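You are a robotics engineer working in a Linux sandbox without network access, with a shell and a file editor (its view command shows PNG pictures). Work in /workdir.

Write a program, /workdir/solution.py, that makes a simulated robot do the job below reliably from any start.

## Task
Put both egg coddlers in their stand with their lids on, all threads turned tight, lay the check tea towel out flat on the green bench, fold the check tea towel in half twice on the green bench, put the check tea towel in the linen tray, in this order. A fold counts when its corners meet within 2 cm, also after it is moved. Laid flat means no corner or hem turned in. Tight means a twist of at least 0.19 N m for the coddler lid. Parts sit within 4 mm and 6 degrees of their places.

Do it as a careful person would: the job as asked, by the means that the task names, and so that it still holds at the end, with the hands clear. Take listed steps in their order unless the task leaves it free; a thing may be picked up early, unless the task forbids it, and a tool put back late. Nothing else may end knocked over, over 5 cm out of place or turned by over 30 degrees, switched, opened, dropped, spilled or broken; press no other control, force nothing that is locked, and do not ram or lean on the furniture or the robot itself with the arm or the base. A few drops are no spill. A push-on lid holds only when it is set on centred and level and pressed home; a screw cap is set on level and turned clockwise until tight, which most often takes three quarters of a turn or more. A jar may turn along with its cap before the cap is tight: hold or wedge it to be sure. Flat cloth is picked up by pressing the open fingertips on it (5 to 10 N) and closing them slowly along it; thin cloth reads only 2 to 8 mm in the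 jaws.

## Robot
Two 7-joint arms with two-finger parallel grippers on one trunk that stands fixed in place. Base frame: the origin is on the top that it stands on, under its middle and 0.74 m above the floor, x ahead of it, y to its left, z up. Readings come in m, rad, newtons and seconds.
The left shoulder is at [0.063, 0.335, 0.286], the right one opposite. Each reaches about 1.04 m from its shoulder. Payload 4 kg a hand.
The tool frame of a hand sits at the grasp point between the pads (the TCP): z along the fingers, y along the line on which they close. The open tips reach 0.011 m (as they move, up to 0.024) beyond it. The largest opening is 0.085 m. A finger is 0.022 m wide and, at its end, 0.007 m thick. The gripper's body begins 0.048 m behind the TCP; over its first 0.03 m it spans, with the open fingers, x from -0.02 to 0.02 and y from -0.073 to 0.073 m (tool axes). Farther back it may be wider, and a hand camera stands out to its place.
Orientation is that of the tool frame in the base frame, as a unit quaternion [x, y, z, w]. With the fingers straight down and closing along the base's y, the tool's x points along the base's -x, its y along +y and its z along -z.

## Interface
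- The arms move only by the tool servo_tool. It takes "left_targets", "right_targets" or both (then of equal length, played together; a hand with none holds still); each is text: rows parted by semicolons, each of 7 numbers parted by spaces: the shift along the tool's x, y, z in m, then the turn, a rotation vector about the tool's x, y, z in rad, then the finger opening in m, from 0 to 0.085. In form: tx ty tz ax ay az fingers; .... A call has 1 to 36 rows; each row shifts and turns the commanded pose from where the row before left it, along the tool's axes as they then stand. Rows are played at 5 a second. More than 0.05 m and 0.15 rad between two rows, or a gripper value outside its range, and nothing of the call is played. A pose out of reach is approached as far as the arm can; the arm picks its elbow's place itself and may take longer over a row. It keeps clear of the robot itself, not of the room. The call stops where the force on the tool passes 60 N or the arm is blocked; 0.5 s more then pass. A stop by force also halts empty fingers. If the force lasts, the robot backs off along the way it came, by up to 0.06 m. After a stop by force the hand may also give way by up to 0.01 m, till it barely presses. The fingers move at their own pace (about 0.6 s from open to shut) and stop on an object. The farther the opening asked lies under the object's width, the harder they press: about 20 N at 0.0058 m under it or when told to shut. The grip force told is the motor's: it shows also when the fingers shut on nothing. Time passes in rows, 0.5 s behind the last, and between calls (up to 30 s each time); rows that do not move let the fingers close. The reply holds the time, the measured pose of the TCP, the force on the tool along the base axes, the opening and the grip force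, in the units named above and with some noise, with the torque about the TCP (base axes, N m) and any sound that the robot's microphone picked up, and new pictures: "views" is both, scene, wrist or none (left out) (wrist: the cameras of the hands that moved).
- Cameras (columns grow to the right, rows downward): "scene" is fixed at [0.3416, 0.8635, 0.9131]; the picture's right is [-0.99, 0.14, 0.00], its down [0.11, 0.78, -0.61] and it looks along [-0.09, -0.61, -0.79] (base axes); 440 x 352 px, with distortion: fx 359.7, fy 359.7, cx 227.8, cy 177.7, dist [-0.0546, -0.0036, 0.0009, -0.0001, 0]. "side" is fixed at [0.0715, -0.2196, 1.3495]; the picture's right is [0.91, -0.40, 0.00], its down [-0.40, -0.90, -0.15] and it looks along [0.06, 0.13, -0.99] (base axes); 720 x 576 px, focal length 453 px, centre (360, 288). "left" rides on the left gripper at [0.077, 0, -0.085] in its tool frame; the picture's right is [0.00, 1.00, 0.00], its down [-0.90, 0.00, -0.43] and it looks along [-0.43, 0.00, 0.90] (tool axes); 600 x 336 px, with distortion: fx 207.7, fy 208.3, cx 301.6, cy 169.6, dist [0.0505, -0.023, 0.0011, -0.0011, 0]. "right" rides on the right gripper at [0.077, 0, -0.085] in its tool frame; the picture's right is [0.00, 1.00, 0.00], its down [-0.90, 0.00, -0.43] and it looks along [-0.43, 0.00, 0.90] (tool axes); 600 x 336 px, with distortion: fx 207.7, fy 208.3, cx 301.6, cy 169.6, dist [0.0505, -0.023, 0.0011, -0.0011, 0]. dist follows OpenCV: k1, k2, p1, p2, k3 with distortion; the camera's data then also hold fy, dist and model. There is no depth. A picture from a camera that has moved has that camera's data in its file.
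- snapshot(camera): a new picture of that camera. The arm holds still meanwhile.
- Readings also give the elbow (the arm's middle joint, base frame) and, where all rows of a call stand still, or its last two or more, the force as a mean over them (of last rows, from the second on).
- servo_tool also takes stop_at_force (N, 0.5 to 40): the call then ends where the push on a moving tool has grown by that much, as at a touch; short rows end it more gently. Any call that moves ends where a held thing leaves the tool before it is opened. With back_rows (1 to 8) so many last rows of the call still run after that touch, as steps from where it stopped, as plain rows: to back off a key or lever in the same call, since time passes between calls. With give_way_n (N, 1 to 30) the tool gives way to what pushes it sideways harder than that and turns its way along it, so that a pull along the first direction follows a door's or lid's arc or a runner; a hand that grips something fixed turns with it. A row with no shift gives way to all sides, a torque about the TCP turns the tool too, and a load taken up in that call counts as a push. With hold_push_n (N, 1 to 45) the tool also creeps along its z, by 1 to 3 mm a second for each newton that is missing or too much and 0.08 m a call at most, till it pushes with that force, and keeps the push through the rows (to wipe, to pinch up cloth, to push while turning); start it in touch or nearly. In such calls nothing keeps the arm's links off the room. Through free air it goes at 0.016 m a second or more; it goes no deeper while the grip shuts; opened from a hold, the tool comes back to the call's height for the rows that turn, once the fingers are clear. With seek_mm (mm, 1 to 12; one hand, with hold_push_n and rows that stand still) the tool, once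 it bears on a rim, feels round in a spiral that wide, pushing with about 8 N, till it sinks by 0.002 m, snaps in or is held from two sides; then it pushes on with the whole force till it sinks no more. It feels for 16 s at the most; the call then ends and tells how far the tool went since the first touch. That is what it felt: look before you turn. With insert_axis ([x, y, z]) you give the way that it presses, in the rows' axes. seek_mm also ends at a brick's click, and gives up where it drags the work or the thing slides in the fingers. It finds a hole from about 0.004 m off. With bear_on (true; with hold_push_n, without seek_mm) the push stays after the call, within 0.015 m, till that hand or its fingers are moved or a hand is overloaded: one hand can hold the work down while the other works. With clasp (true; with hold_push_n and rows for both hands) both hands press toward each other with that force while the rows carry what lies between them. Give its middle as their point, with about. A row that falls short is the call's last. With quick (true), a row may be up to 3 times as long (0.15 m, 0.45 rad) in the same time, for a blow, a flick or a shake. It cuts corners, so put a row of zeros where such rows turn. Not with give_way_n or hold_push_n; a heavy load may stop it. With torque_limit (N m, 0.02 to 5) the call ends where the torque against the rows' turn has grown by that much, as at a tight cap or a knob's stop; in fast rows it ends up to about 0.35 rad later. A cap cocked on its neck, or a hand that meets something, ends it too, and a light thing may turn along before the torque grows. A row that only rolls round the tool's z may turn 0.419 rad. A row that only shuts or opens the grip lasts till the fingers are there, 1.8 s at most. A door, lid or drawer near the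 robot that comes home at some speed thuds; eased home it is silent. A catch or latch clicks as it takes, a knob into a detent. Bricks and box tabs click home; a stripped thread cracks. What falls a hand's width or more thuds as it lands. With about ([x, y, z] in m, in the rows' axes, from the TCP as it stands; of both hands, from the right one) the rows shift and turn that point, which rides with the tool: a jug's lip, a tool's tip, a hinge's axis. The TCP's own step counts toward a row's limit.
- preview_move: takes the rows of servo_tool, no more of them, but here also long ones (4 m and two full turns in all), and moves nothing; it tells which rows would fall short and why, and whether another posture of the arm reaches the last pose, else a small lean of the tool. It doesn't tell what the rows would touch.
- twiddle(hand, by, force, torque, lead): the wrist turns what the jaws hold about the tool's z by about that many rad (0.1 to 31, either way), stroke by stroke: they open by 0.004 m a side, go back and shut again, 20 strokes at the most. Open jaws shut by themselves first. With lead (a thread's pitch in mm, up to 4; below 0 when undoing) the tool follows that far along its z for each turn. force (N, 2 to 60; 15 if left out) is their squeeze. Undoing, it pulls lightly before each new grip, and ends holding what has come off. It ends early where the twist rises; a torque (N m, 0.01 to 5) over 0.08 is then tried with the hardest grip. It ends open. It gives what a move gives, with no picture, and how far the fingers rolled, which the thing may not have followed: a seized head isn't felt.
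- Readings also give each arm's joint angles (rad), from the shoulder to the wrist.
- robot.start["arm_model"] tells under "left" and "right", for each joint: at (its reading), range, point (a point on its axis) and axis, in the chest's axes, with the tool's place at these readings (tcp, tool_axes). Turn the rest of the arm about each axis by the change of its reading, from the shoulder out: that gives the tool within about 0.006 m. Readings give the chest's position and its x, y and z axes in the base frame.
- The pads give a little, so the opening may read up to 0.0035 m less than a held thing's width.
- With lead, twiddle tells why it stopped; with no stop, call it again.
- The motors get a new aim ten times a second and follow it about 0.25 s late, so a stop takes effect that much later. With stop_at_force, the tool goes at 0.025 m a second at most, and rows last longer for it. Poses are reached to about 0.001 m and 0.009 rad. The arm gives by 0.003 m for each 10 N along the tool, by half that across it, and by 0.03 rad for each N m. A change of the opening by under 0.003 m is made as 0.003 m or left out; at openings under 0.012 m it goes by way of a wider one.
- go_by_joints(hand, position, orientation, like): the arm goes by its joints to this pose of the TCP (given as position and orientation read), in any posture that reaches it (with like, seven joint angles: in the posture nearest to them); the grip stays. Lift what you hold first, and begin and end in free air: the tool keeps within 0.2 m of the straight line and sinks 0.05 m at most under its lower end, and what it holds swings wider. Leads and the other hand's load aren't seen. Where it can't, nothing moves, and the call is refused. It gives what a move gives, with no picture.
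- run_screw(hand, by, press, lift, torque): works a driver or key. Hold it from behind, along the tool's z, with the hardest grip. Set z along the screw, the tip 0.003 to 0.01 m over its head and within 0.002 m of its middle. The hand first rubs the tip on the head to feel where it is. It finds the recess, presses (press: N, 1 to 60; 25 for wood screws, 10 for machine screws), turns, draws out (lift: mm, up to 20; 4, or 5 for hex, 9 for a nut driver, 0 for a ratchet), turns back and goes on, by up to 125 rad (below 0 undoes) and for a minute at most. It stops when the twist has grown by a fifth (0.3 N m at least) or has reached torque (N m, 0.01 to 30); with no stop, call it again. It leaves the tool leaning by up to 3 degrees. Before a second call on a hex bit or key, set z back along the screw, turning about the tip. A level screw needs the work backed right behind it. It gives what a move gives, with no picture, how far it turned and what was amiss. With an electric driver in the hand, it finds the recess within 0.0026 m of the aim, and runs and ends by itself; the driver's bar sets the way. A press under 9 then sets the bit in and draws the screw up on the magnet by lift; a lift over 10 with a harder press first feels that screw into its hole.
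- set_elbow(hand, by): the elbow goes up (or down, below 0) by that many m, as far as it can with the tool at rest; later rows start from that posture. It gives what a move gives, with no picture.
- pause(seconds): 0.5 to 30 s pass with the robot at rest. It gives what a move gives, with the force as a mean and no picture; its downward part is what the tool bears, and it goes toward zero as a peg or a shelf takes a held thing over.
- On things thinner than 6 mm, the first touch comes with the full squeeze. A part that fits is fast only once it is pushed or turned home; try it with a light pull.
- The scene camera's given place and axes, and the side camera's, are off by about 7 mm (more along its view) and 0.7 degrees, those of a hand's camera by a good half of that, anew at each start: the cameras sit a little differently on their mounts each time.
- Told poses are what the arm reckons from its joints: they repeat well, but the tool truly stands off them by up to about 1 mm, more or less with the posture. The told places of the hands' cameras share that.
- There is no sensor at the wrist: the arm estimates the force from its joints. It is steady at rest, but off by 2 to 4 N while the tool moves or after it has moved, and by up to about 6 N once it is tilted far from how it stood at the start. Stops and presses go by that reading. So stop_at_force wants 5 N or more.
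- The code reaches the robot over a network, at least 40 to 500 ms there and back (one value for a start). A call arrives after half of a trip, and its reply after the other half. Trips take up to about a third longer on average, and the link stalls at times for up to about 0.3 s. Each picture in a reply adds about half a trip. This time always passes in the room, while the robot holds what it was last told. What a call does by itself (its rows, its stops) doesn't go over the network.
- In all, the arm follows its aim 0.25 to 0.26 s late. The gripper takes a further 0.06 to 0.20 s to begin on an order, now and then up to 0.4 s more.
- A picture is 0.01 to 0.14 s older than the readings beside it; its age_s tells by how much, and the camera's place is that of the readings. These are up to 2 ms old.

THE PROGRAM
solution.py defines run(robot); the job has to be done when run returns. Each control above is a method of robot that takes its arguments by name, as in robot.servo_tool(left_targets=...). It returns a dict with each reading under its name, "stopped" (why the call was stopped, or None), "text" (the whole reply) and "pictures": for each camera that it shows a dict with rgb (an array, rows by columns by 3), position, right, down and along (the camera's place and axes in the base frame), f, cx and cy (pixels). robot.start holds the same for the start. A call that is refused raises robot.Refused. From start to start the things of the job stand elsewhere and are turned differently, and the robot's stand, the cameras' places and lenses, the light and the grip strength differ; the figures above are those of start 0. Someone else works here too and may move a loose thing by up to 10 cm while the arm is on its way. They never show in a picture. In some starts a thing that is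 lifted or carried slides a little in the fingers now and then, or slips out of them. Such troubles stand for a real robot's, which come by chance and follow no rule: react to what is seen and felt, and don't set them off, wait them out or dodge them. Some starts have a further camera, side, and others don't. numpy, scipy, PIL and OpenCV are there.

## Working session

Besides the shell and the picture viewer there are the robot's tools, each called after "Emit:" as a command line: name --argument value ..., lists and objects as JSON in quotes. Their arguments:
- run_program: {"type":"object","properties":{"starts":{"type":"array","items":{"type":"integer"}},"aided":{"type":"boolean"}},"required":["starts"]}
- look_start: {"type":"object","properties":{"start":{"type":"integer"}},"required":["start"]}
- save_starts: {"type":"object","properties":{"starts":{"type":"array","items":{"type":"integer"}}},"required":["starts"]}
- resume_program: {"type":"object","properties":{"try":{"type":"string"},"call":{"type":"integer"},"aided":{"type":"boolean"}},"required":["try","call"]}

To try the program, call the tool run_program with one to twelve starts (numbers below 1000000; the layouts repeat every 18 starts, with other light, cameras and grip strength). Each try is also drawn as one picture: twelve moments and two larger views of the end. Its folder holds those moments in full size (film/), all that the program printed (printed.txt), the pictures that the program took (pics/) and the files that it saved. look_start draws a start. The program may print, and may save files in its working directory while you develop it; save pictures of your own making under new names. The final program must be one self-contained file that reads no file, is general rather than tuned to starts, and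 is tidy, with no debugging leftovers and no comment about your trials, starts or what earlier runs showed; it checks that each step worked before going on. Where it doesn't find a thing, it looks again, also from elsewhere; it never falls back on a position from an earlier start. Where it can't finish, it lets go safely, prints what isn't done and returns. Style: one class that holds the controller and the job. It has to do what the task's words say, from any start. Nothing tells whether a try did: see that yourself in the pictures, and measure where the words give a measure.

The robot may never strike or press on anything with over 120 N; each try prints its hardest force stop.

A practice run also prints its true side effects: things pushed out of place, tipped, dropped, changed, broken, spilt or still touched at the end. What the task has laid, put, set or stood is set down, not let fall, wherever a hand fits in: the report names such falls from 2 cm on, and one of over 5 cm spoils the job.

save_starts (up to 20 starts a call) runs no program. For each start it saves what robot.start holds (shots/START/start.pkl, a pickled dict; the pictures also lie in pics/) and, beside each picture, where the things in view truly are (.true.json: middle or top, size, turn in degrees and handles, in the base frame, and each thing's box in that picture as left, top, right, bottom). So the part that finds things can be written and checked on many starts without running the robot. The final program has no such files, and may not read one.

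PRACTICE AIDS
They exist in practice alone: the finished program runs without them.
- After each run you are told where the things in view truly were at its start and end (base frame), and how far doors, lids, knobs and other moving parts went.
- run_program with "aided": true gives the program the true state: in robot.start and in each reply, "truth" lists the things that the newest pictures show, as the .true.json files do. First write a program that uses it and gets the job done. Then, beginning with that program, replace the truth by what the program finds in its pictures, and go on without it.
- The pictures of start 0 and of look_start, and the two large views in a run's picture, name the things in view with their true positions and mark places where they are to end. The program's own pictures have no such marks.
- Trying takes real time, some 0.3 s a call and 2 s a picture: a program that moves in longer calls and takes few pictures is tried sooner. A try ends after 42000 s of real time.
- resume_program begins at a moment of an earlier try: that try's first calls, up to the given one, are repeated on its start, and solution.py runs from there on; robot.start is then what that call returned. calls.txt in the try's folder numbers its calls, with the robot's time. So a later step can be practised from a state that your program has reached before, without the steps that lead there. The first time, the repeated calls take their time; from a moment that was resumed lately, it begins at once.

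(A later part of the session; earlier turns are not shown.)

```bash
cd /workdir; cat src/30_coddlers.py src/40_seeing.py src/90_run.py
```

```text
    # ------------------------------------------------------------------ the coddlers

    @staticmethod
    def cylinders(thing):
        """Upright cylinders that cover a thing."""
        at, kind = thing["at"], thing["kind"]
        if kind == "stand":
            return [(*(at + side * WELL * heading(thing["yaw"])), 0.038, 0.02) for side in (-1, 0, 1)]
        if kind == "tray":
            along, across = heading(thing["yaw"]), heading(thing["yaw"] + np.pi / 2)
            return [(*(at + a * along + b * across), 0.05, 0.03)
                    for a in np.linspace(-0.095, 0.095, 5) for b in np.linspace(-0.065, 0.065, 4)]
        z = thing["z"]
        return [(*at, radius, z + top) for radius, top in BULK[kind]]

    @staticmethod
    def grips(kind, at, z, tilt):
        """Poses all round in which the pads meet a jar's belly or a lid's knob."""
        yaw = np.linspace(-np.pi, np.pi, 24, endpoint=False)
        width, tips = GRIPS[kind]
        pad = tip_reach(width) - 0.009
        height = z + tips + 0.009 * np.cos(tilt) + 0.011 * abs(np.sin(tilt))
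        poses = stance(at, height, yaw, tilt)
        poses[:, :3] -= pad * tool_axes(poses)[..., 2]
        return poses

    def plan_carry(self, thing, to, z, onto=()):
        """The route to a grip on a thing that also lets the hand set it down at to, on height z."""
        kind, skip = thing["kind"], (thing, *onto)
        for tilt in (0, -0.3, 0.35, -0.45, 0.5, -0.6, 0.65, 0.8):
            takes, puts = self.grips(kind, thing["at"], thing["z"], tilt), self.grips(kind, to, z, tilt)
            there = self.routes("left", self.pose("left"), takes, 0.17)
            room = self.slack("left", there, GRIPS[kind][0] + 0.028, (thing,))
            room -= 0.002 * abs(there[:, -1, 3] - there[:, 0, 3]) * (room > 0.02)
            for best in np.argsort(-room)[:4]:
                if room[best] > 0.004:
                    angles = self.follow("left", there[best:best + 1])[0][0, -1]
                    onward = self.routes("left", there[best, -1], puts, 0.17)
                    if self.slack("left", onward, GRIPS[kind][0] + 0.012, skip, angles).max() > 0.004:
                        return there[best]
        return None

    def take(self, thing, plan):
        """Grip a thing after a look at it from close above. plan() gives the route to the grip."""
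        width = GRIPS[thing["kind"]][0]
        path, expected = self.planned("left", plan), thing["at"]
        if path is None:
            raise RuntimeError(f"no grip on the {thing['kind']} is in reach")
        grip = path[-1].copy()
        self.go("left", np.vstack([path[:-5], raised(grip, 0.07)]), grip=OPEN)
        self.locate(thing, self.look("left"))
        grip[:2] += thing["at"] - expected
        self.go("left", raised(grip, 0.035), grip=width + 0.026)
        if self.move("left", grip, step=0.015, stop_at_force=14):
            raise RuntimeError(f"the hand met something beside the {thing['kind']}")
        self.shut_on(thing)
        self.taken = thing, grip

    def holds(self, thing):
        return abs(self.gap("left") - GRIPS[thing["kind"]][0]) < 0.004

    def shut_on(self, thing):
        for _ in range(3):
            self.fingers("left", 0)
            if self.holds(thing):
                return
            self.note("gap off")
        raise RuntimeError(f"the grip on the {thing['kind']} failed")

    def bear(self, way, **options):
        """Move with a thing in the hand, which has to stay there."""
        stopped = self.move("left", way, **options)
        if not self.holds(self.taken[0]):
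            raise RuntimeError(f"the {self.taken[0]['kind']} slipped out of the fingers")
        return stopped

    def low_route(self, puts, onto, short, extra):
        """A path to one of these poses on which the held thing keeps just clear of what is under it."""
        thing, here = self.taken[0], self.pose("left")
        stops = puts - stance(short * heading(puts[:, 3]))
        arcs = self.routes("left", here, stops, 0)[:, 2:-5]
        bulge = np.sin(np.linspace(0, np.pi, arcs.shape[1]))[:, None] * (arcs[..., :2] - self.base["left"])
        arcs = np.vstack([arcs + size * stance(bulge) for size in (0, -0.2, 0.2, 0.4)])
        ends = np.tile(puts, (4, 1))
        ends[:, 3] = arcs[:, -1, 3]
        paths = np.concatenate([arcs, blend(arcs[:, -1], ends, 3)], 1)
        ground = np.array([c for one in self.things if one is not thing for c in self.cylinders(one)]
                          + [(*place, 0.01, 0.06) for place in self.cloth[::5]])
        middles = paths[..., :2] + 0.017 * tool_axes(paths)[..., :2, 2]
        under = np.where(norm(middles[..., None, :] - ground[:, :2]) < ground[:, 2] + 0.04, ground[:, 3] + 0.013, 0.008)
        ramps = norm(middles[:, None] - middles[:, :, None])
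        foot = (under.max(-1)[:, None] - np.maximum(ramps - 0.015, 0)).max(-1) + extra
        paths[..., 2] = foot + self.grips(thing["kind"], (0, 0), 0, here[4])[0, 2]
        paths = np.concatenate([paths, blend(paths[:, -1], ends, 3)], 1)
        room = self.slack("left", paths, GRIPS[thing["kind"]][0] + 0.014, (thing, onto))
        room = np.minimum(room, self.inside_bench(paths).min(1))
        effort = foot.mean(1) + 0.002 * abs(paths[:, -1, 3] - paths[:, 0, 3])
        best = np.argmax(np.where(room > 0, np.minimum(room, 0.02) - effort, -1))
        return paths[best] if room[best] > 0 else None

    def carry(self, place, z, onto=None):
        """Bring the held thing above place(), on top of onto. Returns the pose that sets it down."""
        thing, expected = self.taken[0], place()
        puts = self.grips(thing["kind"], expected, z, self.pose("left")[4])
        options = ((short, extra) for extra in (0, 0.03, 0.07) for short in ((0.06, 0) if onto else (0,)))
        path = next((path for path in (self.low_route(puts, onto, *option) for option in options)
                     if path is not None), None)
        if path is None:
            raise RuntimeError(f"there is no way to carry the {thing['kind']}")
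        self.bear(path[:-6], step=0.02)
        shift = np.zeros(6)
        if onto:
            here = self.pose("left")
            level = self.grips(thing["kind"], (0, 0), 0, here[4])[0, 2]
            self.locate(onto, self.look("left"), dict(thing, at=here[:2], z=here[2] - level))
            shift[:2] = place() - expected
        self.bear(path[-6:-3] + shift, step=0.02)
        return path[-1] + shift

    def set_down(self, pose):
        """Lower the held thing till it stands at this pose, feeling round where it meets a rim. False if it won't."""
        along, across = heading(pose[3]), heading(pose[3] + np.pi / 2)
        clear = 0.018
        for ahead, aside in FEEL:
            there = pose + stance(ahead * along + aside * across)
            self.bear([at_height(self.pose("left"), pose[2] + clear), raised(there, clear)], step=0.02)
            self.bear(raised(there, -0.012), step=0.004, stop_at_force=6)
            if self.pose("left")[2] - pose[2] > 0.002:
                self.note("rim %.4f" % (self.pose("left")[2] - pose[2]))
                self.roll("left", [0] * 5, 0, hold_push_n=9)
            high = self.pose("left")[2] - pose[2]
            self.note("set down %.4f" % high)
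            if high < 0.0025:
                return high > -0.009
            clear = max(clear, high + 0.012)
        return False

    def place(self, thing, where, z, onto=None):
        """Take a thing and set it down at where(), on height z. If it won't go, put it back and grip it afresh."""
        for _ in range(3):
            self.take(thing, lambda: self.plan_carry(thing, where(), z, (onto,) * (thing["kind"] == "lid")))
            if self.set_down(self.carry(where, z, onto)):
                thing.update(at=where(), z=z)
                self.let_go()
                return
            self.put_back()
        raise RuntimeError(f"the {thing['kind']} does not go into its place")

    def let_go(self):
        self.fingers("left", min(self.gap("left") + 0.014, OPEN))
        self.taken = None
        self.move("left", raised(self.pose("left"), 0.06))

    def screwing_room(self, thing, at):
        """Room for the upright hand to turn either way on a coddler at this place."""
        middle = self.grips("coddler", at, 0, 0)[0]
        middle[3] = bearing(at - self.base["left"])
        sweeps = blend(middle, middle + stance((0, 0), 0, (SWEEP / 2, -SWEEP / 2)), 12)
        return self.slack("left", sweeps, 0.05, (thing,), self.elbow_up("left", middle)).min()

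    def work_place(self, jar):
        """Where a lid can be screwed on this jar: where it stands, or else the nearest free place."""
        places = np.vstack([jar["at"], grid(0.0, 0.6, -0.1, 0.8, 0.02).reshape(-1, 2)])
        others = np.array([c for thing in self.things if thing is not jar for c in self.cylinders(thing)])
        free = np.min([(norm(places[:, None] - others[:, :2]) - others[:, 2]).min(1), self.inside_bench(places),
                       norm(places[:, None] - self.cloth).min(1), norm(places - self.base["left"]) - 0.23], axis=0)
        free[0] += 0.03
        fit = (free > 0.07) & (norm(places - self.base["left"]) < 0.55)
        for place in sorted(places[fit], key=lambda place: norm(place - jar["at"]))[:20]:
            if self.screwing_room(jar, place) > 0.005:
                return place
        raise RuntimeError("there is no free place to screw a lid on")

    def make_room_to_screw(self, jar):
        place = self.work_place(jar)
        if norm(place - jar["at"]) > 0:
            self.place(jar, lambda: place, 0.0)

    def put_lid_on(self, jar, lid):
        """Set a lid on the jar's collar. The two count as one coddler from then on."""
        self.place(lid, lambda: jar["at"], LID_RESTS, jar)
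        self.things = [thing for thing in self.things if thing is not lid]
        jar["kind"] = "coddler"

    def screw_stroke(self, coddler, sweep, push):
        """Turn the lid under a push that keeps the jar from turning. Returns the hand's last height.

        The knob is gripped crosswise first, which centres it.
        """
        def plan():
            pose = self.grips("coddler", coddler["at"], 0.005, 0)[0]
            pose[3] = bearing(coddler["at"] - self.base["left"]) + sweep / 2 - np.pi / 2
            return self.pick_route("left", pose[None], 0.15, 0.05, (coddler,))

        self.take(coddler, plan)
        self.taken = None
        self.fingers("left", 0.05)
        self.roll("left", [-np.pi / 10] * 5, 0.05)
        self.shut_on(coddler)
        self.roll("left", [0] * 5, 0, hold_push_n=push)
        stopped = self.roll("left", [0.3] * round(sweep / 0.3), 0, hold_push_n=push)
        self.note("turned")
        height = self.pose("left")[2]
        self.roll("left", [0] * 4, 0, hold_push_n=4)
        coddler["at"] = self.pose("left")[:2]
        self.let_go()
        return np.nan if stopped else height

    def screw_lid(self, coddler):
        """Turn the lid till it is down on its seat and a further stroke takes it no deeper."""
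        self.screw_stroke(coddler, SWEEP, 20)
        heights = [1.0]
        for sweep in [SWEEP] + [SWEEP / 2] * 6:
            heights.append(self.screw_stroke(coddler, sweep, 43))
            if heights[-1] < SEATED and np.nanmin(heights[:-1]) - heights[-1] < 0.0004:
                return
        raise RuntimeError("a lid does not go tight")

    def put_in_stand(self, coddler):
        stand = self.find("stand")[0]
        free = [index for index, well in enumerate(self.wells())
                if all(norm(one["at"] - well) > 0.02 for one in self.find("coddler"))]
        index = min(free, key=lambda index: norm(self.wells()[index] - self.base["left"]))
        self.place(coddler, lambda: self.wells()[index], WELL_FLOOR, stand)
        self.settled = (self.settled or [stand]) + [coddler]

    def coddler_step(self):
        """Do the next thing that the coddlers need. Returns False if there is nothing left to do."""
        loose = [one for one in self.find("coddler") if not any(one is done for done in self.settled)]
        if loose:
            self.make_room_to_screw(loose[0])
            self.screw_lid(loose[0])
            self.put_in_stand(loose[0])
        elif self.find("jar"):
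            jar = max(self.find("jar"), key=lambda thing: norm(thing["at"] - self.base["left"]))
            self.make_room_to_screw(jar)
            self.put_lid_on(jar, min(self.find("lid"), key=lambda thing: norm(thing["at"] - jar["at"])))
        else:
            return False
        return True

    def put_back(self):
        """After a mishap: set what is in the hand back where it came from, and get clear."""
        if self.taken and self.holds(self.taken[0]):
            here, grip = self.pose("left"), self.taken[1]
            if norm(here[:2] - grip[:2]) > 0.01:
                path = self.low_route(grip[None], None, 0, 0.01)
                self.move("left", self.routes("left", here, grip, 0.2)[:-1] if path is None else path[:-1], step=0.02)
            self.move("left", raised(grip, -0.012), step=0.004, stop_at_force=6)
        self.taken = None
        self.fingers("left", min(self.gap("left") + 0.014, OPEN))
        here = self.pose("left")
        self.move("left", at_height(here, max(here[2], 0.17)))

    def do_coddlers(self):
        for _ in range(10):
            try:
                self.survey()
                while self.coddler_step():
                    pass
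                return
            except RuntimeError as trouble:
                print(f"Trying again: {trouble}.")
                self.put_back()
        raise RuntimeError("the coddlers keep going wrong")

    # ------------------------------------------------------------------ seeing the towel

    def map_towel(self, pictures, z=0.002):
        """Map where the towel lies, and how red it is there."""
        places = grid(0.0, self.bench["front"], -0.7, 0.7, FINE)
        views = np.array([self.from_above(picture, places, z, "pale", "warm") for picture in pictures])
        ranges = np.array([norm(places - picture["position"][:2]) for picture in pictures]) - views[:, 0]
        seen, pale, warm = np.take_along_axis(views * views[:, :1], ranges.argmin(0)[None, None], 0)[0]
        red = (warm > 0.3) & (pale > 0.6 * warm)
        cloth = ndimage.binary_closing((pale > 0.085) & ((warm < 0.5 * pale + 0.17) | red), iterations=2)
        solid = ndimage.binary_opening(cloth & (self.inside_bench(places) > 0.003), np.ones((7, 7)))
        solid = ndimage.binary_dilation(largest(solid, (pale > 0.12) & (warm > 0.04)), iterations=6, mask=cloth)
        self.towel = dict(origin=places[0, 0], cloth=np.float32(ndimage.binary_fill_holes(solid)),
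                          warm=np.float32(warm), seen=np.float32(seen))
        self.cloth = places[::4, ::4][self.towel["cloth"][::4, ::4] > 0]

    def towel_at(self, layer, places):
        cells = np.moveaxis(places - self.towel["origin"], -1, 0) / FINE
        return ndimage.map_coordinates(self.towel[layer], cells, order=1)

    def extent(self, places, direction, most=0.05):
        """How far the cloth goes on from these places."""
        line = places[..., None, :] + np.arange(0, most, 0.001)[:, None] * direction[..., None, :]
        return 0.001 * np.cumprod(self.towel_at("cloth", line) > 0.5, -1).sum(-1)

    def rim(self):
        """Points 4 mm apart round the towel, with the cloth on their left."""
        contours = cv2.findContours(np.uint8(self.towel["cloth"]), cv2.RETR_EXTERNAL, cv2.CHAIN_APPROX_NONE)[0]
        rim = self.towel["origin"] + FINE * max(contours, key=cv2.contourArea)[:, 0, ::-1]
        rim = ndimage.gaussian_filter1d(rim, 1, axis=0, mode="wrap")
        along = np.cumsum(norm(rim - np.roll(rim, 1, 0)))
        return np.stack([np.interp(np.arange(0, along[-1], 0.004), along, line, period=along[-1]) for line in rim.T], -1)

    def hems(self):
        """Nearly straight pieces of the rim that run along the pattern: their points, and which ends are corners."""
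        xx, xy, yy = (ndimage.gaussian_filter(self.towel["warm"], 1.5, order) for order in ((2, 0), (1, 1), (0, 2)))
        inner = ndimage.binary_erosion(self.towel["cloth"], iterations=4)
        self.towel["weave"] = ndimage.gaussian_filter(inner * (xx - yy + 2j * xy) ** 2, 7)
        rim = self.rim()
        count, onward = len(rim), unit(np.roll(rim, -3, 0) - np.roll(rim, 3, 0))
        weave = np.angle(self.towel_at("weave", rim + 0.012 * leftward(onward)))
        beyond = rim - 0.005 * leftward(onward)
        good = ((abs(wrap(4 * bearing(onward) - weave)) < 0.75) & (self.inside_bench(beyond) > 0.002)
                & (self.towel_at("seen", beyond) > 0.5) & (self.extent(rim + 0.004 * leftward(onward), leftward(onward)) > 0.03))
        steps = np.arange(1, min(count // 2, 125))
        ends = (np.arange(count)[:, None] + steps) % count
        chords = rim[ends] - rim[:, None]
        firm = ndimage.binary_opening(np.tile(good, 3), np.ones(6))[count:-count]
        poor = 0.004 * np.cumsum(~firm[ends], 1)
        fits = (firm[:, None] & firm[ends] & (0.004 * steps < 1.03 * norm(chords) + 0.012) & (poor < 0.3 * norm(chords))
                & ((unit(chords) * onward[:, None]).sum(-1) > 0.955) & ((unit(chords) * onward[ends]).sum(-1) > 0.955))
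        scores, hems = np.where(fits, norm(chords) - 0.5 * poor, 0), []
        while scores.max() > 0.1:
            first, step = np.unravel_index(np.argmax(scores), scores.shape)
            piece = (first + np.arange(step + 2)) % count
            corners = []
            for end, sense in ((piece[0], -1), (piece[-1], 1)):
                side = (end + sense * np.arange(7, 13)) % count
                corners.append(good[side].mean() > 0.6 and sense * (onward[side] @ leftward(onward[end])).mean() > 0.9)
            hems.append((rim[piece], corners))
            scores[np.isin(np.arange(count), piece)] = 0
            scores[np.cumsum(np.isin(ends, piece), 1) > 0] = 0
        return hems

    def outline(self):
        """Corners of the four straight sides that fit the towel: near right, far right, far left and near left.

        What juts over the bench's edge is not seen, but follows from the sides.
        """
        rim, edge = self.rim(), self.bench["front"] - 0.006
        rim = rim[rim[:, 0] < edge]
        turn = wrap(4 * np.radians(cv2.minAreaRect(np.float32(1000 * rim))[2])) / 4
        normals, offsets = [], []
        for outward in heading(turn + np.pi / 2 * np.arange(-2, 2)):
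            along, out = rim @ leftward(outward), rim @ outward
            side = (out > out.max() - 0.03) & (along > along.min() + 0.03) & (along < along.max() - 0.03)
            slope, offset = np.polyfit(along[side], out[side], 1) if side.sum() > 5 else (0, out.max())
            normals.append(outward - slope * leftward(outward))
            offsets.append(offset + FINE / 2)
        normals, offsets = np.array(normals), np.array(offsets)
        corners = np.array([np.linalg.solve(normals[[i, i - 3]], offsets[[i, i - 3]]) for i in range(4)])
        if corners[1, 0] > edge > corners[2, 0] + 0.015:
            corners[1] = corners[0] + norm(corners[2] - corners[3]) * unit(corners[1] - corners[0])
        return corners

    def measures(self, wide, deep, play, overhang=0.0, splay=1.0):
        """Whether the towel lies as a clean rectangle of this size along y and x. A fold's ends may be blunt."""
        corners, rim, edge = self.outline(), self.rim(), self.bench["front"] - 0.006
        sides, rim = np.roll(corners, -1, 0) - corners, rim[rim[:, 0] < edge]
        excess = norm(sides) - (deep, wide, deep, wide) - 0.003
        if corners[1:3, 0].min() > edge - 0.006:
            excess[::2] += np.clip(-excess[::2], 0, overhang)
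        stray = abs(((rim[:, None] - corners) * leftward(unit(sides))).sum(-1).min(1)).max()
        blunt = norm(rim[:, None] - corners).min(0) * (corners[:, 0] < edge) * ((0.6, 1, 1, 0.6) if self.folds else 1)
        self.note("sides %s stray %.4f" % (excess, max(stray, *blunt)))
        return max(stray, *blunt, *abs(excess)) < play and abs(excess[1] - excess[3]) < splay

    def checks(self):
        """The pattern by the towel's right side: how far in its lines lie, its turn against that side, its strength."""
        near, far = self.outline()[:2]
        spots = grid(0.045, LONG / 2 - 0.02, 0.015, SHORT / 2 - 0.03, FINE).reshape(-1, 2)
        red = self.towel_at("warm", far + spots @ np.array([unit(near - far), leftward(unit(far - near))]))
        turns = np.linspace(-0.15, 0.15, 61)
        axes = np.stack([heading(turns), leftward(heading(turns))], -1)
        waves = (red - red.mean()) / red.std() @ np.exp(2j * np.pi / PITCH * spots @ axes) / len(red)
        best = np.argmax(abs(waves).sum(1))
        return np.angle(waves[best, 1]) * PITCH / (2 * np.pi), turns[best], abs(waves[best]).min()
    # ------------------------------------------------------------------ the job

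    def run(self):
        steps = [(self.get_ready, "looking round"), (self.do_coddlers, "closing the coddlers and standing them in their stand"),
                 (self.do_towel, "spreading and folding the towel and putting it in the tray"),
                 (self.return_tray, "putting the tray back")]
        try:
            while steps:
                steps[0][0]()
                steps.pop(0)
        except RuntimeError as trouble:
            print(f"Stopped, because {trouble}. Not done: {'; '.join(what for _, what in steps)}.")
        for hand in HANDS:
            try:
                self.park(hand)
            except RuntimeError as trouble:
                print(f"The {hand} hand stays where it is: {trouble}.")


def run(robot):
    Job(robot).run()
```

```bash
cd /workdir; cat src/45_cloth.py
```

```text
    # ------------------------------------------------------------------ handling cloth with two hands

    def together(self, ways, step=0.03, **options):
        """Move the hands through their poses in step with each other, starting and ending gently."""
        for _ in range(4):
            rows = self.paced(ways, step, ease=True)
            stopped = self.play(rows, **options)
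            away = sum(norm(path[:, :3] - self.pose(hand)[:3]) for hand, path in rows.items())
            if away[-1] < 0.016 or stopped and options and "held thing" not in stopped:
                return
            self.note("short")
            if stopped and "held thing" not in stopped:
                break
            self.lift_elbows()
            ways = {hand: path[np.argmin(away):] for hand, path in rows.items()}
        raise RuntimeError("the hands were held up")

    def lift_elbows(self, slump=0.005):
        for hand in HANDS:
            self.lift_elbow(hand, slump)

    def shared_room(self, paths, gap, skip=(), angles=None):
        """The least room for each pair of paths that the hands follow at the same time."""
        angles = angles or dict.fromkeys(HANDS)
        courses = {hand: self.follow(hand, paths[hand], angles[hand])[0] for hand in HANDS}
        return np.min([self.slack(hand, paths[hand], gap, skip, angles[hand], courses[other])
                       for hand, other in (HANDS, HANDS[::-1])], axis=0)

    def leeway(self, paths, gap, skip=()):
        """The least room on two paths that the hands follow together, starting with their elbows up."""
        angles = {hand: self.elbow_up(hand, path[0])[None] for hand, path in paths.items()}
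        return self.shared_room({hand: path[None] for hand, path in paths.items()}, gap, skip, angles)[0]

    def fly_both(self, goals, grip):
        """Take both empty hands through the air to their goals at once. False if no free way is found."""
        for count, over in ((1, 0.14), (40, 0.14), (40, 0.09)):
            paths = {hand: self.routes(hand, self.pose(hand), np.tile(goals[hand], (count, 1)), over, True)
                     for hand in HANDS}
            room = self.shared_room(paths, grip)
            best = np.argmax(np.minimum(room, 0.008))
            if room[best] > 0:
                self.play(self.paced({hand: paths[hand][best] for hand in HANDS}), dict.fromkeys(HANDS, grip))
                return all(norm(self.pose(hand)[:3] - goals[hand][:3]) < 0.012 for hand in HANDS)
        return False

    def travel_both(self, goals, grip):
        """Bring both hands to their goals, if need be by way of a fresh posture."""
        if all(norm(self.pose(hand)[:3] - goals[hand][:3]) < 0.003 for hand in HANDS) and self.grip["left"] == grip:
            return
        self.lift_elbows(0.05)
        if not self.fly_both(goals, grip):
            aside = {hand: self.rest(hand) for hand in HANDS}
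            for hand in HANDS:
                aside[hand][3] = np.clip(self.twist(hand, self.pose(hand)), -2, 2)
            if not self.fly_both(aside, grip):
                self.play(self.paced({hand: at_height(self.pose(hand), max(self.pose(hand)[2], 0.2)) for hand in HANDS}))
            for hand in HANDS:
                ready = self.rest(hand)
                ready[3] = np.clip(self.twist(hand, goals[hand]), -2.4, 2.4)
                self.unwind(hand, ready)
            if not self.fly_both(goals, grip):
                raise RuntimeError("the hands find no free way")

    def lean(self, hand, tips, partner):
        """Poses that put the fingertips at these, leaning no further than it takes to give the wrist room."""
        leans = grid(-0.7, 0.71, -0.7, 0.71, 0.05).reshape(-1, 2)
        poses = np.repeat(tips[:, None], len(leans), 1)
        poses[..., 4:] += leans
        along = tool_axes(poses)[..., 2]
        poses[..., :3] -= TIP * along
        poses[..., 2] += abs(np.sin(poses[..., 4:])) @ (0.011, 0.007)
        wrists = poses[..., :3] - TO_WRIST * along
        out = norm(wrists[..., :2] - self.base[hand])
        lacks = (0.26 - out, np.hypot(out, wrists[..., 2] - SHOULDER) - 0.69, 0.17 - norm(wrists[..., :2]),
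                 (0.17 - norm(wrists[..., :2] - partner[:, None])) / 2)
        strains = np.maximum(lacks, 0).sum(0) + norm(leans * (0.08, 0.1)) + 10 * abs(leans[:, 1]) * (tips[:, 2:3] == 0)
        picks = [np.argmin(strains[0])]
        for strain in strains[1:]:
            picks.append(np.argmin(strain + 0.15 * norm(leans - leans[picks[-1]]) ** 2))
        return poses[np.arange(len(poses)), picks]

    def share_of(self, hand, stations, swivel, slant=0.0):
        """A hand's path, four poses from station to station, while it is turned by swivel against the pair.

        A station is (x, y, z, turn, apart) of the middle between the fingertips; at turn 0 the hands are abreast.
        """
        stations = np.column_stack([stations, *np.broadcast_arrays(swivel, slant, stations[:, 0])[:2]])
        states, side = np.vstack([stations[0], *blend(stations[:-1], stations[1:], 4)]), np.sign(self.base[hand][1])
        aside = side * states[:, 4:5] / 2 * leftward(heading(states[:, 3]))
        tips = stance(states[:, :2] + aside, states[:, 2], states[:, 3] + states[:, 5])
        tips[:, 5] = -side * states[:, 6]
        return self.lean(hand, tips, states[:, :2] - aside)

    @staticmethod
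    def station(places, z=0.0):
        """The station of fingertips at these two places (left, right)."""
        line = places[0] - places[1]
        return np.r_[places.mean(0), z, wrap(bearing(line) - np.pi / 2), norm(line)]

    def plan_pair(self, places, closings, stations, skip=(), rise=(0, 0, 0.06)):
        """Paths that lift two pinches (left, right) to the first station, such that the others can follow."""
        first = self.station(places)
        lift = np.array([first, first + np.r_[rise, 0, 0], stations[0]])
        ups, downs = {}, {}
        for hand, closing, flips in zip(HANDS, closings, ([0, 0, 1, 1], [0, 1, 0, 1])):
            swivels = bearing(closing) - first[3] + np.array([0.5, -0.5]) * np.pi
            squared = swivels - wrap(4 * swivels) / 4
            ups[hand] = np.array([self.share_of(hand, lift, (a, a, b)) for a, b in zip(swivels, squared)])[flips]
            downs[hand] = np.array([self.share_of(hand, stations, b) for b in squared])[flips]
        room, twist = np.inf, 0
        for paths in (ups, downs):
            angles = {hand: np.array([self.elbow_up(hand, path[0]) for path in paths[hand]]) for hand in HANDS}
            room = np.minimum(room, self.shared_room(paths, 0.02, skip, angles))
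            twist += sum(abs(self.twist(hand, paths[hand])).max(1) for hand in HANDS)
        best = np.argmax(np.minimum(room, 0.012) - 0.0005 * twist * (room > 0.004))
        self.note("room %s twist %s" % (room, twist))
        return {hand: ups[hand][best] for hand in HANDS} if room[best] > 0 else None

    def pinching(self):
        return all(self.gap(hand) > 0.0012 for hand in HANDS)

    def apart(self):
        """The distance between the fingertips of the two hands."""
        left, right = (self.pose(hand)[:3] + TIP * tool_axes(self.pose(hand))[:, 2] for hand in HANDS)
        return norm(left - right)

    def hover(self, paths, gap):
        """Bring the hands above the starts of their paths, with the elbows up."""
        self.travel_both({hand: raised(path[0], 0.06) for hand, path in paths.items()}, gap)
        self.lift_elbows()

    def press_along(self, rows, gaps, push, height=0.0):
        """Set the fingertips down, at this height, and keep them pressed on through the rows."""
        self.together({hand: raised(path[0], np.array([0.04, height + 0.001])) for hand, path in rows.items()}, 0.025)
        self.play({hand: raised(path, self.pose(hand)[2] - path[0, 2]) for hand, path in rows.items()},
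                  dict.fromkeys(HANDS, gaps), hold_push_n=push)
        self.note("pressed")

    def pinch(self, paths, width, push=13, inward=np.zeros(2), step=0.0):
        """Take the cloth at the start of the paths.

        Tips that both stand on the cloth gather its top layer, and under a hard push the next one too. To scoop
        up all layers at an edge, one tip waits on the cloth while the other, lower by step, comes inward.
        """
        gaps = np.r_[[width] * 4, np.linspace(width, 0, int(width / 0.0035) + 1), 0, 0]
        rolls = np.minimum(step / (gaps + 0.007), 0.12)
        rows = {}
        for hand, path in paths.items():
            rows[hand] = path[0] - stance(np.outer(gaps / 2 + TIP * rolls, inward))
            rows[hand][:, 5] = rolls * (leftward(heading(path[0, 3])) @ inward)
        self.press_along(rows, gaps, push, step / 2)

    @staticmethod
    def nipping(pose):
        """Poses and openings in which one finger comes in under a drooping corner, sloping with it, and lifts it."""
        outs, heights, slopes, gaps = np.array(
            [(0.05, 0.02, 0, NIP), (0.05, -0.01, 0.35, NIP), (0.048, -0.05, 0.7, NIP), (0.003, -0.05, 0.7, NIP),
             (0.003, -0.028, 0.7, NIP), (0.003, -0.012, 0.45, NIP), (0.003, 0, 0, NIP)]
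            + [(gap / 15, 0, 0, gap) for gap in (0.04, 0.03, 0.02, 0.01, 0, 0, 0)]).T
        side = np.sign(pose[5])
        path = pose - stance(np.outer(outs, side * leftward(heading(pose[3]))), -heights, 0.5 * side * slopes, slopes)
        axes = tool_axes(path)
        path[:, :3] += (TIP * tool_axes(pose)[:, 2] - tip_reach(gaps)[:, None] * axes[..., 2]
                        - side * gaps[:, None] / 2 * axes[..., 1])
        return path, gaps

    def nip(self, hand, pose):
        """Take a corner that juts over the bench's edge by its faces."""
        path, gaps = self.nipping(pose)
        self.go(hand, path[0], grip=NIP, step=0.025)
        if not self.arrives(hand, path[1:5], step=0.012, stop_at_force=14):
            raise RuntimeError("a finger met the bench's edge")
        self.note("under")
        self.move(hand, path[5:7], step=0.008)
        self.play({hand: path[7:]}, {hand: gaps[7:]})
        self.note("nipped")

    def lift_off(self):
        backs = {hand: self.pose(hand) - np.r_[0.04 * tool_axes(self.pose(hand))[:, 2], 0, 0, 0] for hand in HANDS}
        self.play(self.paced({hand: raised(back, np.array([0, 0.05])) for hand, back in backs.items()}, 0.02))

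    def release(self):
        poses = {hand: np.tile(self.pose(hand), (4, 1)) for hand in HANDS}
        self.play(poses, dict.fromkeys(HANDS, [0.008, 0.016, 0.024, 0.024]))
        self.lift_off()

    def stretch(self):
        """Move the hands apart till the cloth that hangs between them is taut."""
        more = (LONG - 0.032 - self.apart()) / 2
        if more > 0.004:
            self.together({hand: self.pose(hand) + stance((0, side * more)) for hand, side in zip(HANDS, (1, -1))},
                          0.008, stop_at_force=7)

    def hang(self, paths, stretch=False, width=0.035, **grip):
        """Pinch the cloth and lift it along the paths. If a hand loses it, it is put back, and this is False."""
        self.hover(paths, width)
        self.pinch(paths, width, **grip)
        done = 1
        while self.pinching() and done < 9:
            self.together({hand: path[done:done + 4] for hand, path in paths.items()}, 0.03 if done > 1 else 0.02)
            done += 4
        if stretch and self.pinching():
            self.stretch()
        self.misses = 0 if self.pinching() else self.misses + 1
        if self.misses:
            self.together({hand: raised(path[done - 1::-1], 0.004) for hand, path in paths.items()})
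            self.release()
        return not self.misses

    def lay(self, stations):
        """Carry the hanging cloth through the stations and let go of it."""
        self.lift_elbows(0.02)
        self.together({hand: self.share_of(hand, stations, self.pose(hand)[3] - stations[0, 3]) for hand in HANDS})
        self.note("laid")
        self.release()

    def drag(self, places, goals, push=8, slow=1):
        """Slide the cloth over the bench with closed fingertips. False if that is out of reach."""
        stations = np.array([self.station(pair, 0.001) for pair in blend(places, goals, 2 * slow).swapaxes(0, 1)])
        stations = np.vstack([self.station(places, 0.001), stations])
        for swivel in (0, -np.pi / 2, np.pi / 2):
            paths = {hand: self.share_of(hand, stations, side * swivel) for hand, side in zip(HANDS, (1, -1))}
            if self.leeway(paths, 0) > 0:
                pace = np.clip(np.arange(-4, 8 * slow + 2), 0, 8 * slow)
                self.hover(paths, 0)
                self.press_along({hand: path[pace] for hand, path in paths.items()}, np.zeros(len(pace)), push)
                self.lift_off()
                return True
        return False

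    def fetch(self):
        """With one hand, pick the towel up by its middle, wherever it lies, and put it in the lane."""
        depth = ndimage.distance_transform_edt(self.towel["cloth"])
        spots = self.towel["origin"] + FINE * self.chance.choice(np.argwhere(depth >= 0.6 * depth.max()), 12)
        hand = HANDS[int(spots[:, 1].mean() < 0)]
        self.park(HANDS[hand == "left"])
        self.travel(hand, stance(spots, 0.11, bearing(spots - self.base[hand]) + np.linspace(0, 1.5, 12)), grip=0.05)
        self.move(hand, at_height(self.pose(hand), 0.015), step=0.01, stop_at_force=6)
        self.roll(hand, 0, np.r_[[0.05] * 4, np.linspace(0.05, 0, 12), 0, 0], hold_push_n=13)
        over = stance((self.bench["front"] - 0.1, self.lane), 0.3)
        over[3] = bearing(over[:2] - self.base[hand])
        self.move(hand, self.routes(hand, self.pose(hand), over, 0.36), step=0.03)
        self.put_cloth_down()

    def put_cloth_down(self):
        """Lower the hands that are shut to the bench, well inside its edge, and open them there."""
        lows = {hand: at_height(self.pose(hand), 0.06) for hand in HANDS if self.grip[hand] == 0}
        if lows:
            back = max(0, max(low[0] for low in lows.values()) - self.bench["front"] + 0.2)
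            for hand, low in lows.items():
                lows[hand] = np.array([at_height(low, max(self.pose(hand)[2], 0.1)), low - stance((back, 0))])
            self.play(self.paced(lows, 0.03))
            for hand in lows:
                self.fingers(hand, 0.03)
                self.move(hand, raised(self.pose(hand), 0.1))
```

```bash
cd /workdir; cat src/50_towel.py
```

```text
    # ------------------------------------------------------------------ the tray

    def view(self, height=0.43):
        """Pictures from both hands above the work, with the towel mapped from them."""
        middle = np.clip(self.lane, -0.06, 0.06)
        x = 0.31 if height > 0.35 else max(0.31, self.bench["front"] - 0.2)
        self.travel_both({hand: stance((x, middle + side * 0.14), height, 0, 0.17)
                          for hand, side in zip(HANDS, (1, -1))}, 0.042)
        for hand in HANDS:
            if abs(self.now[hand + "_joint angles"][2]) > 0.9:      # an upright upper arm picks up a twist
                with suppress(RuntimeError):
                    self.unwind(hand, self.pose(hand))
        pictures = [self.look(hand) for hand in HANDS]
        for picture in pictures:
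            self.hide(picture, self.settled)
        self.map_towel(pictures)
        return pictures

    def see_tray(self):
        for height in (0.43, 0.3):
            for tray in sorted(self.search("tray", self.view(height), 2), key=lambda tray: -tray["score"]):
                if tray["score"] > (0.43 if height > 0.35 else 0.36):
                    self.things = self.settled + [tray]
                    return tray
        raise RuntimeError("the tray cannot be found")

    def plan_slide(self, tray, at, turn):
        """The route to a grip on the tray's wall, and the path on which the hand then slides it."""
        states = np.vstack([np.r_[tray["at"], 0], np.r_[(tray["at"] + at) / 2, turn / 2], np.r_[at, turn]])
        states[1, 0] = max(states[1, 0], min(states[:, 0].max(), 0.29))
        states = np.vstack([states[0], blend(states[:-1], states[1:], 4).reshape(-1, 3)])
        yaws = tray["yaw"] + states[:, 2]
        for tilt in (0, -0.25, 0.25, -0.5, 0.5):
            slides = []
            for quarter in range(4):
                out = heading(yaws + quarter * np.pi / 2)
                wall = states[:, :2] + (TRAY[quarter % 2] - 0.0035) * out
                for flip in (-1, 1):
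                    slides.append(stance(wall, 0.015 + 0.011 * abs(np.sin(tilt)), bearing(flip * leftward(out)), tilt))
            slides = np.array(slides)
            slides[..., 3] = np.unwrap(slides[..., 3])
            slides[..., :3] -= TIP * tool_axes(slides)[..., 2]
            there = self.routes("right", self.pose("right"), slides[:, 0], 0.14)
            slides[..., 3] += there[:, -1, 3:4] - slides[:, :1, 3]
            room = self.slack("right", np.hstack([there, slides]), 0.03, (tray,))
            merit = 0.02 + 0.005 * (np.arange(8) // 2 % 2) - 0.006 * abs(self.twist("right", slides)).max(1)
            best = np.argmax(np.minimum(room, 0.012) + (room > 0.005) * merit)
            if room[best] > 0.002:
                return there[best], slides[best]
        return None

    def slide_tray(self, at, yaw, play=0.012):
        """Slide the tray along the bench by its wall, till it is seen to stand at this place."""
        for _ in range(5):
            tray = self.see_tray()
            turn = wrap(2 * (yaw - tray["yaw"])) / 2
            if norm(tray["at"] - at) < play and abs(turn) < 7 * play:
                return tray
            self.park("left")
            plan = self.planned("right", lambda: self.plan_slide(tray, at, turn))
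            if plan is None:
                raise RuntimeError("no grip on the tray is in reach")
            route, slide = plan
            self.go("right", np.vstack([route[:-5], raised(slide[0], 0.035)]), grip=0.03)
            if not self.move("right", slide[0], step=0.012, stop_at_force=12) and self.fingers("right", 0) > 0.003:
                self.note("tray", "right")
                self.tray_home = self.tray_home or dict(tray)
                self.play(self.paced({"right": slide}, 0.02, ease=True))
            self.fingers("right", 0.022)
            self.move("right", raised(self.pose("right"), 0.07))
        raise RuntimeError("the tray does not go where it should")

    def beside_stand(self, ys, wide, deep, skew=0.0):
        """How far the stand is from a strip that begins this deep, at each of these ys, and runs over the front edge."""
        posts = np.array([cylinder for thing in self.settled for cylinder in self.cylinders(thing)])
        away = posts[:, :2] - np.stack(np.broadcast_arrays(self.bench["front"] - deep, ys), -1)[:, None]
        outside = np.maximum([-away @ heading(skew), abs(away @ leftward(heading(skew))) - wide / 2], 0)
        return (np.hypot(*outside) - posts[:, 2]).min(1)

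    def clear_lane(self):
        """Choose the strip along the front edge on which the towel is spread, and part tray and towel."""
        lanes, right = np.arange(-0.25, 0.15, 0.005), self.bench["right"]
        beside = lanes - LONG / 2 - 0.03 - TRAY[1]
        room = np.minimum(self.beside_stand(lanes, LONG, SHORT + 0.015), (beside - right - 0.03) / 2)
        best = np.argmax(np.minimum(room, 0.02) - 0.05 * abs(lanes))
        self.lane = lanes[best]
        tray = self.see_tray()
        if np.sum(self.inside_tray(tray, self.cloth) > 0.012) > 10:
            self.fetch()
            return
        if self.points(tray)[:, 1].max() > self.lane - LONG / 2 - 0.025:
            y = np.clip(right + 0.09, beside[best] - 0.03, beside[best])
            self.slide_tray(np.array([self.bench["front"] - 0.15, y]), 0, 0.02)
        self.lane_clear = True

    @staticmethod
    def inside_tray(tray, places):
        """How far these places lie inside the tray's outer edge."""
        axes = heading(tray["yaw"] + np.array([0, np.pi / 2]))
        return (TRAY - abs((places - tray["at"]) @ axes.T)).min(-1)

    # ------------------------------------------------------------------ the towel

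    def middle(self, wide, deep):
        """The most central y for a strip of this size between the tray and the stand."""
        ys = np.linspace(self.lane - max(LONG - wide, 0) / 2, max(self.lane, 0), 50)
        return ys[np.argmax(np.minimum(self.beside_stand(ys, wide, deep), 0.02) - 0.05 * abs(ys - ys[-1]))]

    def over_edge(self, length, apart, end, y):
        """Stations that let cloth of this length hang, then draw it in over the bench's front edge."""
        front, high = self.bench["front"], length + 0.025
        return np.array([(x, y, z, 0, apart) for x, z in (
            (front - 0.15, high), (front + 0.045, high - 0.01), (front + 0.06, high / 2), (front + 0.045, 0.073),
            (front - 0.02, 0.048), (end + 0.03, 0.028), (end, 0.02), (end, 0.005))])

    def draw_in(self, apart):
        """Stations that lay the towel out behind an edge that is held this far apart."""
        front, length = self.bench["front"], (SHORT if apart > SHORT else LONG) - BITE
        wide = max(apart + 0.03, SHORT)
        for end in np.linspace(max(front - 0.02 - length, 0.18), front - SHORT + 0.02, 6):
            y = self.middle(wide, front - end + BITE)
            if y > self.lane - 0.01 and self.beside_stand(np.array([y]), wide, front - end + BITE)[0] > 0.01:
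                break
        return self.over_edge(length, apart, end, y)

    def lay_away(self, apart):
        """Stations that lay the towel out away from the robot, till the held hem hangs over the front edge."""
        start = max(self.bench["front"] - 0.335, 0.18)
        return np.array([(start + ahead, self.lane, z, 0, apart) for ahead, z in (
            (0, 0.31), (0.1, 0.26), (0.22, 0.17), (0.305, 0.075), (0.365, 0.04), (0.37, 0.01))])

    def draw_out(self, places, closings, way):
        """Hang the towel from two places, stretch it and lay it that way. False if they are out of reach."""
        paths = self.plan_pair(places, closings, way(norm(places[0] - places[1])))
        if paths and self.hang(paths, stretch=True):
            self.lay(way(self.apart() - 0.003))
        return bool(paths)

    def shake_out(self):
        """Draw out a towel that shows no hem by two places far apart, rather on its free far side."""
        depth = ndimage.distance_transform_edt(self.towel["cloth"]) * FINE
        ring = self.towel["origin"] + FINE * np.argwhere(abs(depth - min(0.028, depth.max() / 2)) < FINE)
        ring = ring[np.min([norm(ring - base) for base in self.base.values()], 0) > 0.22]
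        ways = heading(self.chance.uniform(-1.2, 1.2, (12, 1)) + np.array([1, -1]) * self.chance.uniform(1, np.pi / 2))
        pairs = ring[np.argmax(ways @ ring.T, -1)] if len(ring) else []
        for places in sorted(pairs, key=lambda pair: -norm(pair[0] - pair[1])):
            line = places[0] - places[1]
            if norm(line) > 0.1 and self.draw_out(places, [leftward(unit(line))] * 2, self.draw_in):
                return
        self.fetch()

    def hem_grips(self, hem, corners):
        """Where to pinch a hem near its two ends, and the ways into the cloth there."""
        places, inwards = [], []
        for piece, corner, sense in zip((hem[9::-1], hem[-10:]), corners, (-1, 1)):
            onward = unit(piece[-2] - piece[0])
            inward = sense * leftward(onward)
            place = piece[-3] + (BITE - 0.001) * inward
            beyond = self.extent(place - 0.01 * inward, onward) - 0.018 if corner else 0
            places.append(place + (beyond - self.misses % 3 * (0.006 if corner else 0.02)) * onward)
            inwards.append(inward)
        return np.array(places), np.array(inwards)

    @staticmethod
    def whole(hem, corners):
        """Whether this is one of the long hems, from corner to corner."""
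        return all(corners) and norm(hem[0] - hem[-1]) > LONG - 0.055

    def lay_by_hem(self, hem, corners):
        """Draw the towel out by a hem. False if that is out of reach.

        A hem that is drawn in ends up rolled. So a whole long one is laid away, to hang free over the edge.
        """
        places, inwards = self.hem_grips(hem, corners)
        facing = abs(self.station(places)[3])
        return (facing > 1.1 and self.whole(hem, corners) and self.draw_out(places[::-1], inwards[::-1], self.lay_away)
                or facing < 2 and self.draw_out(places, inwards, self.draw_in)
                or facing > 1.1 and self.draw_out(places[::-1], inwards[::-1], self.draw_in))

    def promise(self, candidate):
        """How much drawing the towel out by this hem is likely to help. The near one was held last."""
        hem, corners = candidate
        facing, length = self.station(hem[[0, -1]])[3:]
        repeats = sum(abs(wrap(facing - way)) < 0.4 and abs(length - size) < 0.02 for way, size in self.hems_used[-6:])
        return (length + 0.02 * sum(corners) + 0.1 * self.whole(hem, corners) - 0.12 * (abs(facing) < 0.5)
                + 0.02 * (abs(facing) < 2) - (0.06 if length < LONG - 0.035 else 0.02) * repeats + self.chance.uniform(0, 0.03 + 0.03 * self.misses))

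    def pull_in(self):
        """Pull a towel that lies flat, but hangs over the front edge, onto the bench. False if it does not."""
        corners = self.outline()
        near, front = corners[[3, 0]], self.bench["front"]
        along = unit(near[0] - near[1])
        if (corners[1:3, 0].min() < front - 0.01 or near[:, 0].min() < front - SHORT - 0.005 or along[1] < 0.96
                or abs(norm(near[0] - near[1]) - LONG) > 0.03):
            return False
        for inset in (0.03, 0.05, 0.08):
            places = near + np.outer((-inset, inset), along) - 0.03 * leftward(along)
            goals = np.array([(front - SHORT + 0.007, self.lane + side * (LONG / 2 - inset + 0.002)) for side in (1, -1)])
            if self.drag(places, goals):
                return True
        return False

    def spread(self):
        """Do what brings the towel a step nearer to lying flat."""
        hems = sorted((hem for hem in self.hems() if len(hem[0]) > 42), key=self.promise, reverse=True)
        if self.pull_in():
            return
        for hem, corners in hems:
            if self.lay_by_hem(hem, corners):
                self.hems_used += [self.station(hem[[0, -1]])[3:]] * (not self.misses)
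                return
        self.shake_out()

    def fold_once(self):
        """Lift the towel by its middle line, and draw it in askew so that one half trails on the other."""
        corners = self.outline()
        ends = (corners[[0, 1]] + corners[[3, 2]]) / 2
        along = unit(ends[1] - ends[0])
        places = ends + np.outer((1, -1), (0.02 + 0.004 * self.misses) * along)
        end = self.bench["front"] + JUT - SHORT / 2 * np.sin(SKEW) - (LONG / 2 - 0.021) * np.cos(SKEW)
        ys = np.linspace(max(-0.045, self.lane - 0.06), self.lane - 0.06, 30)
        y = ys[np.argmax(np.minimum(self.beside_stand(ys, SHORT, self.bench["front"] - end + 0.02, SKEW), 0.035))]
        stations = self.over_edge(LONG / 2, norm(places[1] - places[0]), end, y)
        stations[:, 1] += (stations[:, 0] - end) * np.tan(SKEW)
        stations[:, 3] = SKEW * np.clip(np.arange(len(stations)) / 2 - 0.5, 0, 1)
        for order in (-1, 1) if ends[0, 1] > -0.02 else (1, -1):
            if paths := self.plan_pair(places[::order], [leftward(along)] * 2, stations):
                if self.hang(paths, push=18):
                    self.lay(stations)
                return
        self.shake_out()

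    def bring_to_edge(self, wide, skew, jut):
        """Slide the folded towel till it lies this askew, with its far right corner this far over the bench's edge."""
        aim, span = self.bench["front"] + jut, np.array([[1], [-1]]) * 0.37 * wide
        for _ in range(4):
            corners = self.outline()
            near = corners[[3, 0]]
            along = unit(unit(corners[1] - corners[0]) - leftward(unit(near[0] - near[1])))
            far = near.mean(0) + LONG / 2 * along
            off = far[0] + wide / 2 * along[1] * (skew > 0) - aim
            self.note("sides: off %.4f skew %.3f" % (off, bearing(along)))
            if abs(off) < 0.007 and abs(bearing(along) - skew) < 0.08:
                return corners
            middle = far - (jut + 0.025) * along
            goal = aim - wide / 2 * np.sin(skew) - (jut + 0.025) * np.cos(skew), middle[1]
            if not self.drag(middle + span * leftward(along), goal + span * leftward(heading(skew)), 20, 3):
                break
            self.view(0.28)
        raise RuntimeError("the folded towel does not go to the bench's edge")

    def turning_over(self, corners, last, splay):
        """Paths on which the hands take the towel's right side over to its left one, like a page.

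        The hands end leaning to the left by last, and they lean apart by splay on the way.
        """
        along = unit(corners[1] - corners[0] + corners[2] - corners[3])
        shares = np.array([0, 0.04, 0.2, 0.5, 0.8, 0.97, 1])
        heights = (0, 0.025, 0.065, 0.085, 0.055, 0.025, 0.011)
        tips = {}
        for hand, (start, end), aside, short, turn, rolls in (
                ("left", corners[[0, 3]], 0.021, 0.017, -np.pi, (0, -0.05, 0, 0.1, 0.25, 0.3, 0.3)),
                ("right", corners[[1, 2]], -0.013, 0.033, 0, (SLANT, 0.95, 0.65, 0.25, -last / 3, -last, -last))):
            start = start + aside * along + 0.028 * leftward(along)
            end = end + aside * along - short * leftward(along)
            way = stance(start + np.outer(shares, end - start), heights, bearing(along) + turn,
                         -splay * np.minimum(3 * shares, 1))
            way[:, 5] = rolls
            tips[hand] = np.vstack([way[0], *blend(way[:-1], way[1:], 2)])
        return {hand: self.lean(hand, tips[hand], tips[other][:, :2]) for hand, other in (HANDS, HANDS[::-1])}

    def fold_again(self):
        """Take both layers at the jutting corner and at the first fold, and turn the right half over the left."""
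        corners = self.bring_to_edge(SHORT, SKEW, JUT)
        self.margin = self.checks()[0]
        plans = [self.turning_over(corners, last, splay) for last in (0.3, 0.15) for splay in (0.05, 0.1, 0.15, 0.2)]
        rooms = [min(self.leeway({hand: path[part] for hand, path in paths.items()}, 0.03, self.find("tray"))
                     for part in (slice(7), slice(6, None))) for paths in plans]
        if max(rooms) <= 0:
            raise RuntimeError("the towel's corners are out of reach")
        paths = plans[np.argmax(np.minimum(rooms, 0.012))]
        self.note("sides: plans %s" % np.round(rooms, 3))
        self.hover(paths, 0.042)
        self.nip("right", paths["right"][0])
        self.lift_elbows()
        self.pinch({"left": paths["left"]}, 0.042, 13, -leftward(heading(paths["left"][0, 3])), 0.003)
        if self.pinching():
            self.together({hand: path[1:7] for hand, path in paths.items()})
            self.lift_elbows()
            self.together({hand: path[7:] for hand, path in paths.items()})
            self.note("turned over")
        self.release()

    def corners_meet(self):
        """Whether the top half lies smooth and covers the other, by how its pattern lies to the second fold."""
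        lines, turn, strength = self.checks()
        over = (self.margin + lines - (SHORT - PITCH) / 2) % PITCH - PITCH / 2
        self.note("sides: meet %.4f %.4f %.2f" % (0.25 * turn, 1.2 * over, strength))
        return strength > 0.27 and np.hypot(0.25 * turn, 1.2 * over) < 0.017

    def plan_stow(self, corners, tray):
        """Paths on which the hands lift the folded towel by its jutting corners and lay it in the tray."""
        y, apart = corners[1:3, 1].mean(), corners[2, 1] - corners[1, 1] - 0.06
        skew, yaw = bearing(corners[1] - corners[0] + corners[2] - corners[3]), wrap(2 * tray["yaw"]) / 2
        stations = [(self.bench["front"] + ahead, y, z, 0, apart) for ahead, z in (
            (0.022, 0), (0.016, 0.05), (-0.03, 0.15), (-0.09, 0.24))]
        stations += [(*(tray["at"] + ahead * heading(yaw)), z, yaw - skew, apart) for ahead, z in (
            (-0.145, 0.24), (-0.125, 0.205), (-0.06, 0.16), (0.025, 0.1), (0.075, 0.05), (0.088, 0.02))]
        paths = {hand: self.share_of(hand, np.array(stations), side * 0.45, [SLANT, 0.95] + [0.6] * 8)
                 for hand, side in zip(HANDS, (-1, 1))}
        return paths if self.leeway(paths, 0.01, (*self.find("tray"), tray)) > 0 else None

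    def stow(self):
        """Take the folded towel by its jutting corners, and lay it in the tray."""
        corners = self.bring_to_edge(SHORT / 2, 0, 0.033)
        paths = self.plan_stow(corners, self.see_tray())
        if not paths:
            self.slide_tray(np.array([self.bench["front"] - 0.12, corners[:, 1].min() - TRAY[1] - 0.05]), 0, 0.02)
            self.lane_clear = False
            return
        self.hover(paths, 0.03)
        self.lane_clear = False
        for hand in HANDS[::-1]:
            self.nip(hand, paths[hand][0])
        if self.pinching():
            self.together({hand: path[1:13] for hand, path in paths.items()})
            self.note("lifted")
            self.together({hand: path[13:] for hand, path in paths.items()})
            self.note("laid")
        self.release()

    def towel_step(self):
        """Look at the towel, and do the next thing that it needs. Returns False if there is nothing left to do.

        folds counts the folds since it lay flat. What does not come out cleanly is spread out anew.
        """
        if self.folds is None:
            if not self.lane_clear:
                self.clear_lane()
                return True
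            self.view()
            if len(self.cloth) == 0:
                raise RuntimeError("the towel cannot be found")
            if self.measures(LONG, SHORT, 0.0125):
                self.folds, self.margin, self.hems_used = 1, None, []
                self.fold_once()
            else:
                self.spread()
            return True
        if self.folds == 2 and (depths := self.inside_tray(self.see_tray(), self.cloth)).max() > 0.01:
            self.folds, self.lane_clear = None, False
            return not (depths.min() > -0.005 and self.measures(SHORT / 2 + 0.01, LONG / 2, 0.028))
        self.view(0.28)
        if self.measures(SHORT, LONG / 2, 0.012, splay=0.008):
            self.fold_again()
        elif (self.margin is not None and self.measures(SHORT / 2, LONG / 2, 0.02, 0.06)
              and (self.folds == 2 or self.corners_meet())):
            self.folds = 2
            self.stow()
        else:
            self.folds = None
        return True

    def do_towel(self):
        troubles = 0
        for _ in range(70):
            try:
                if not self.towel_step():
                    return
            except RuntimeError as trouble:
                print(f"Trying again: {trouble}.")
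                self.put_cloth_down()
                troubles += 1
                if troubles % 3 == 0:
                    self.folds, self.lane_clear = None, False
        raise RuntimeError("the towel keeps going wrong")

    def return_tray(self):
        if self.tray_home:
            self.slide_tray(self.tray_home["at"], self.tray_home["yaw"])
```

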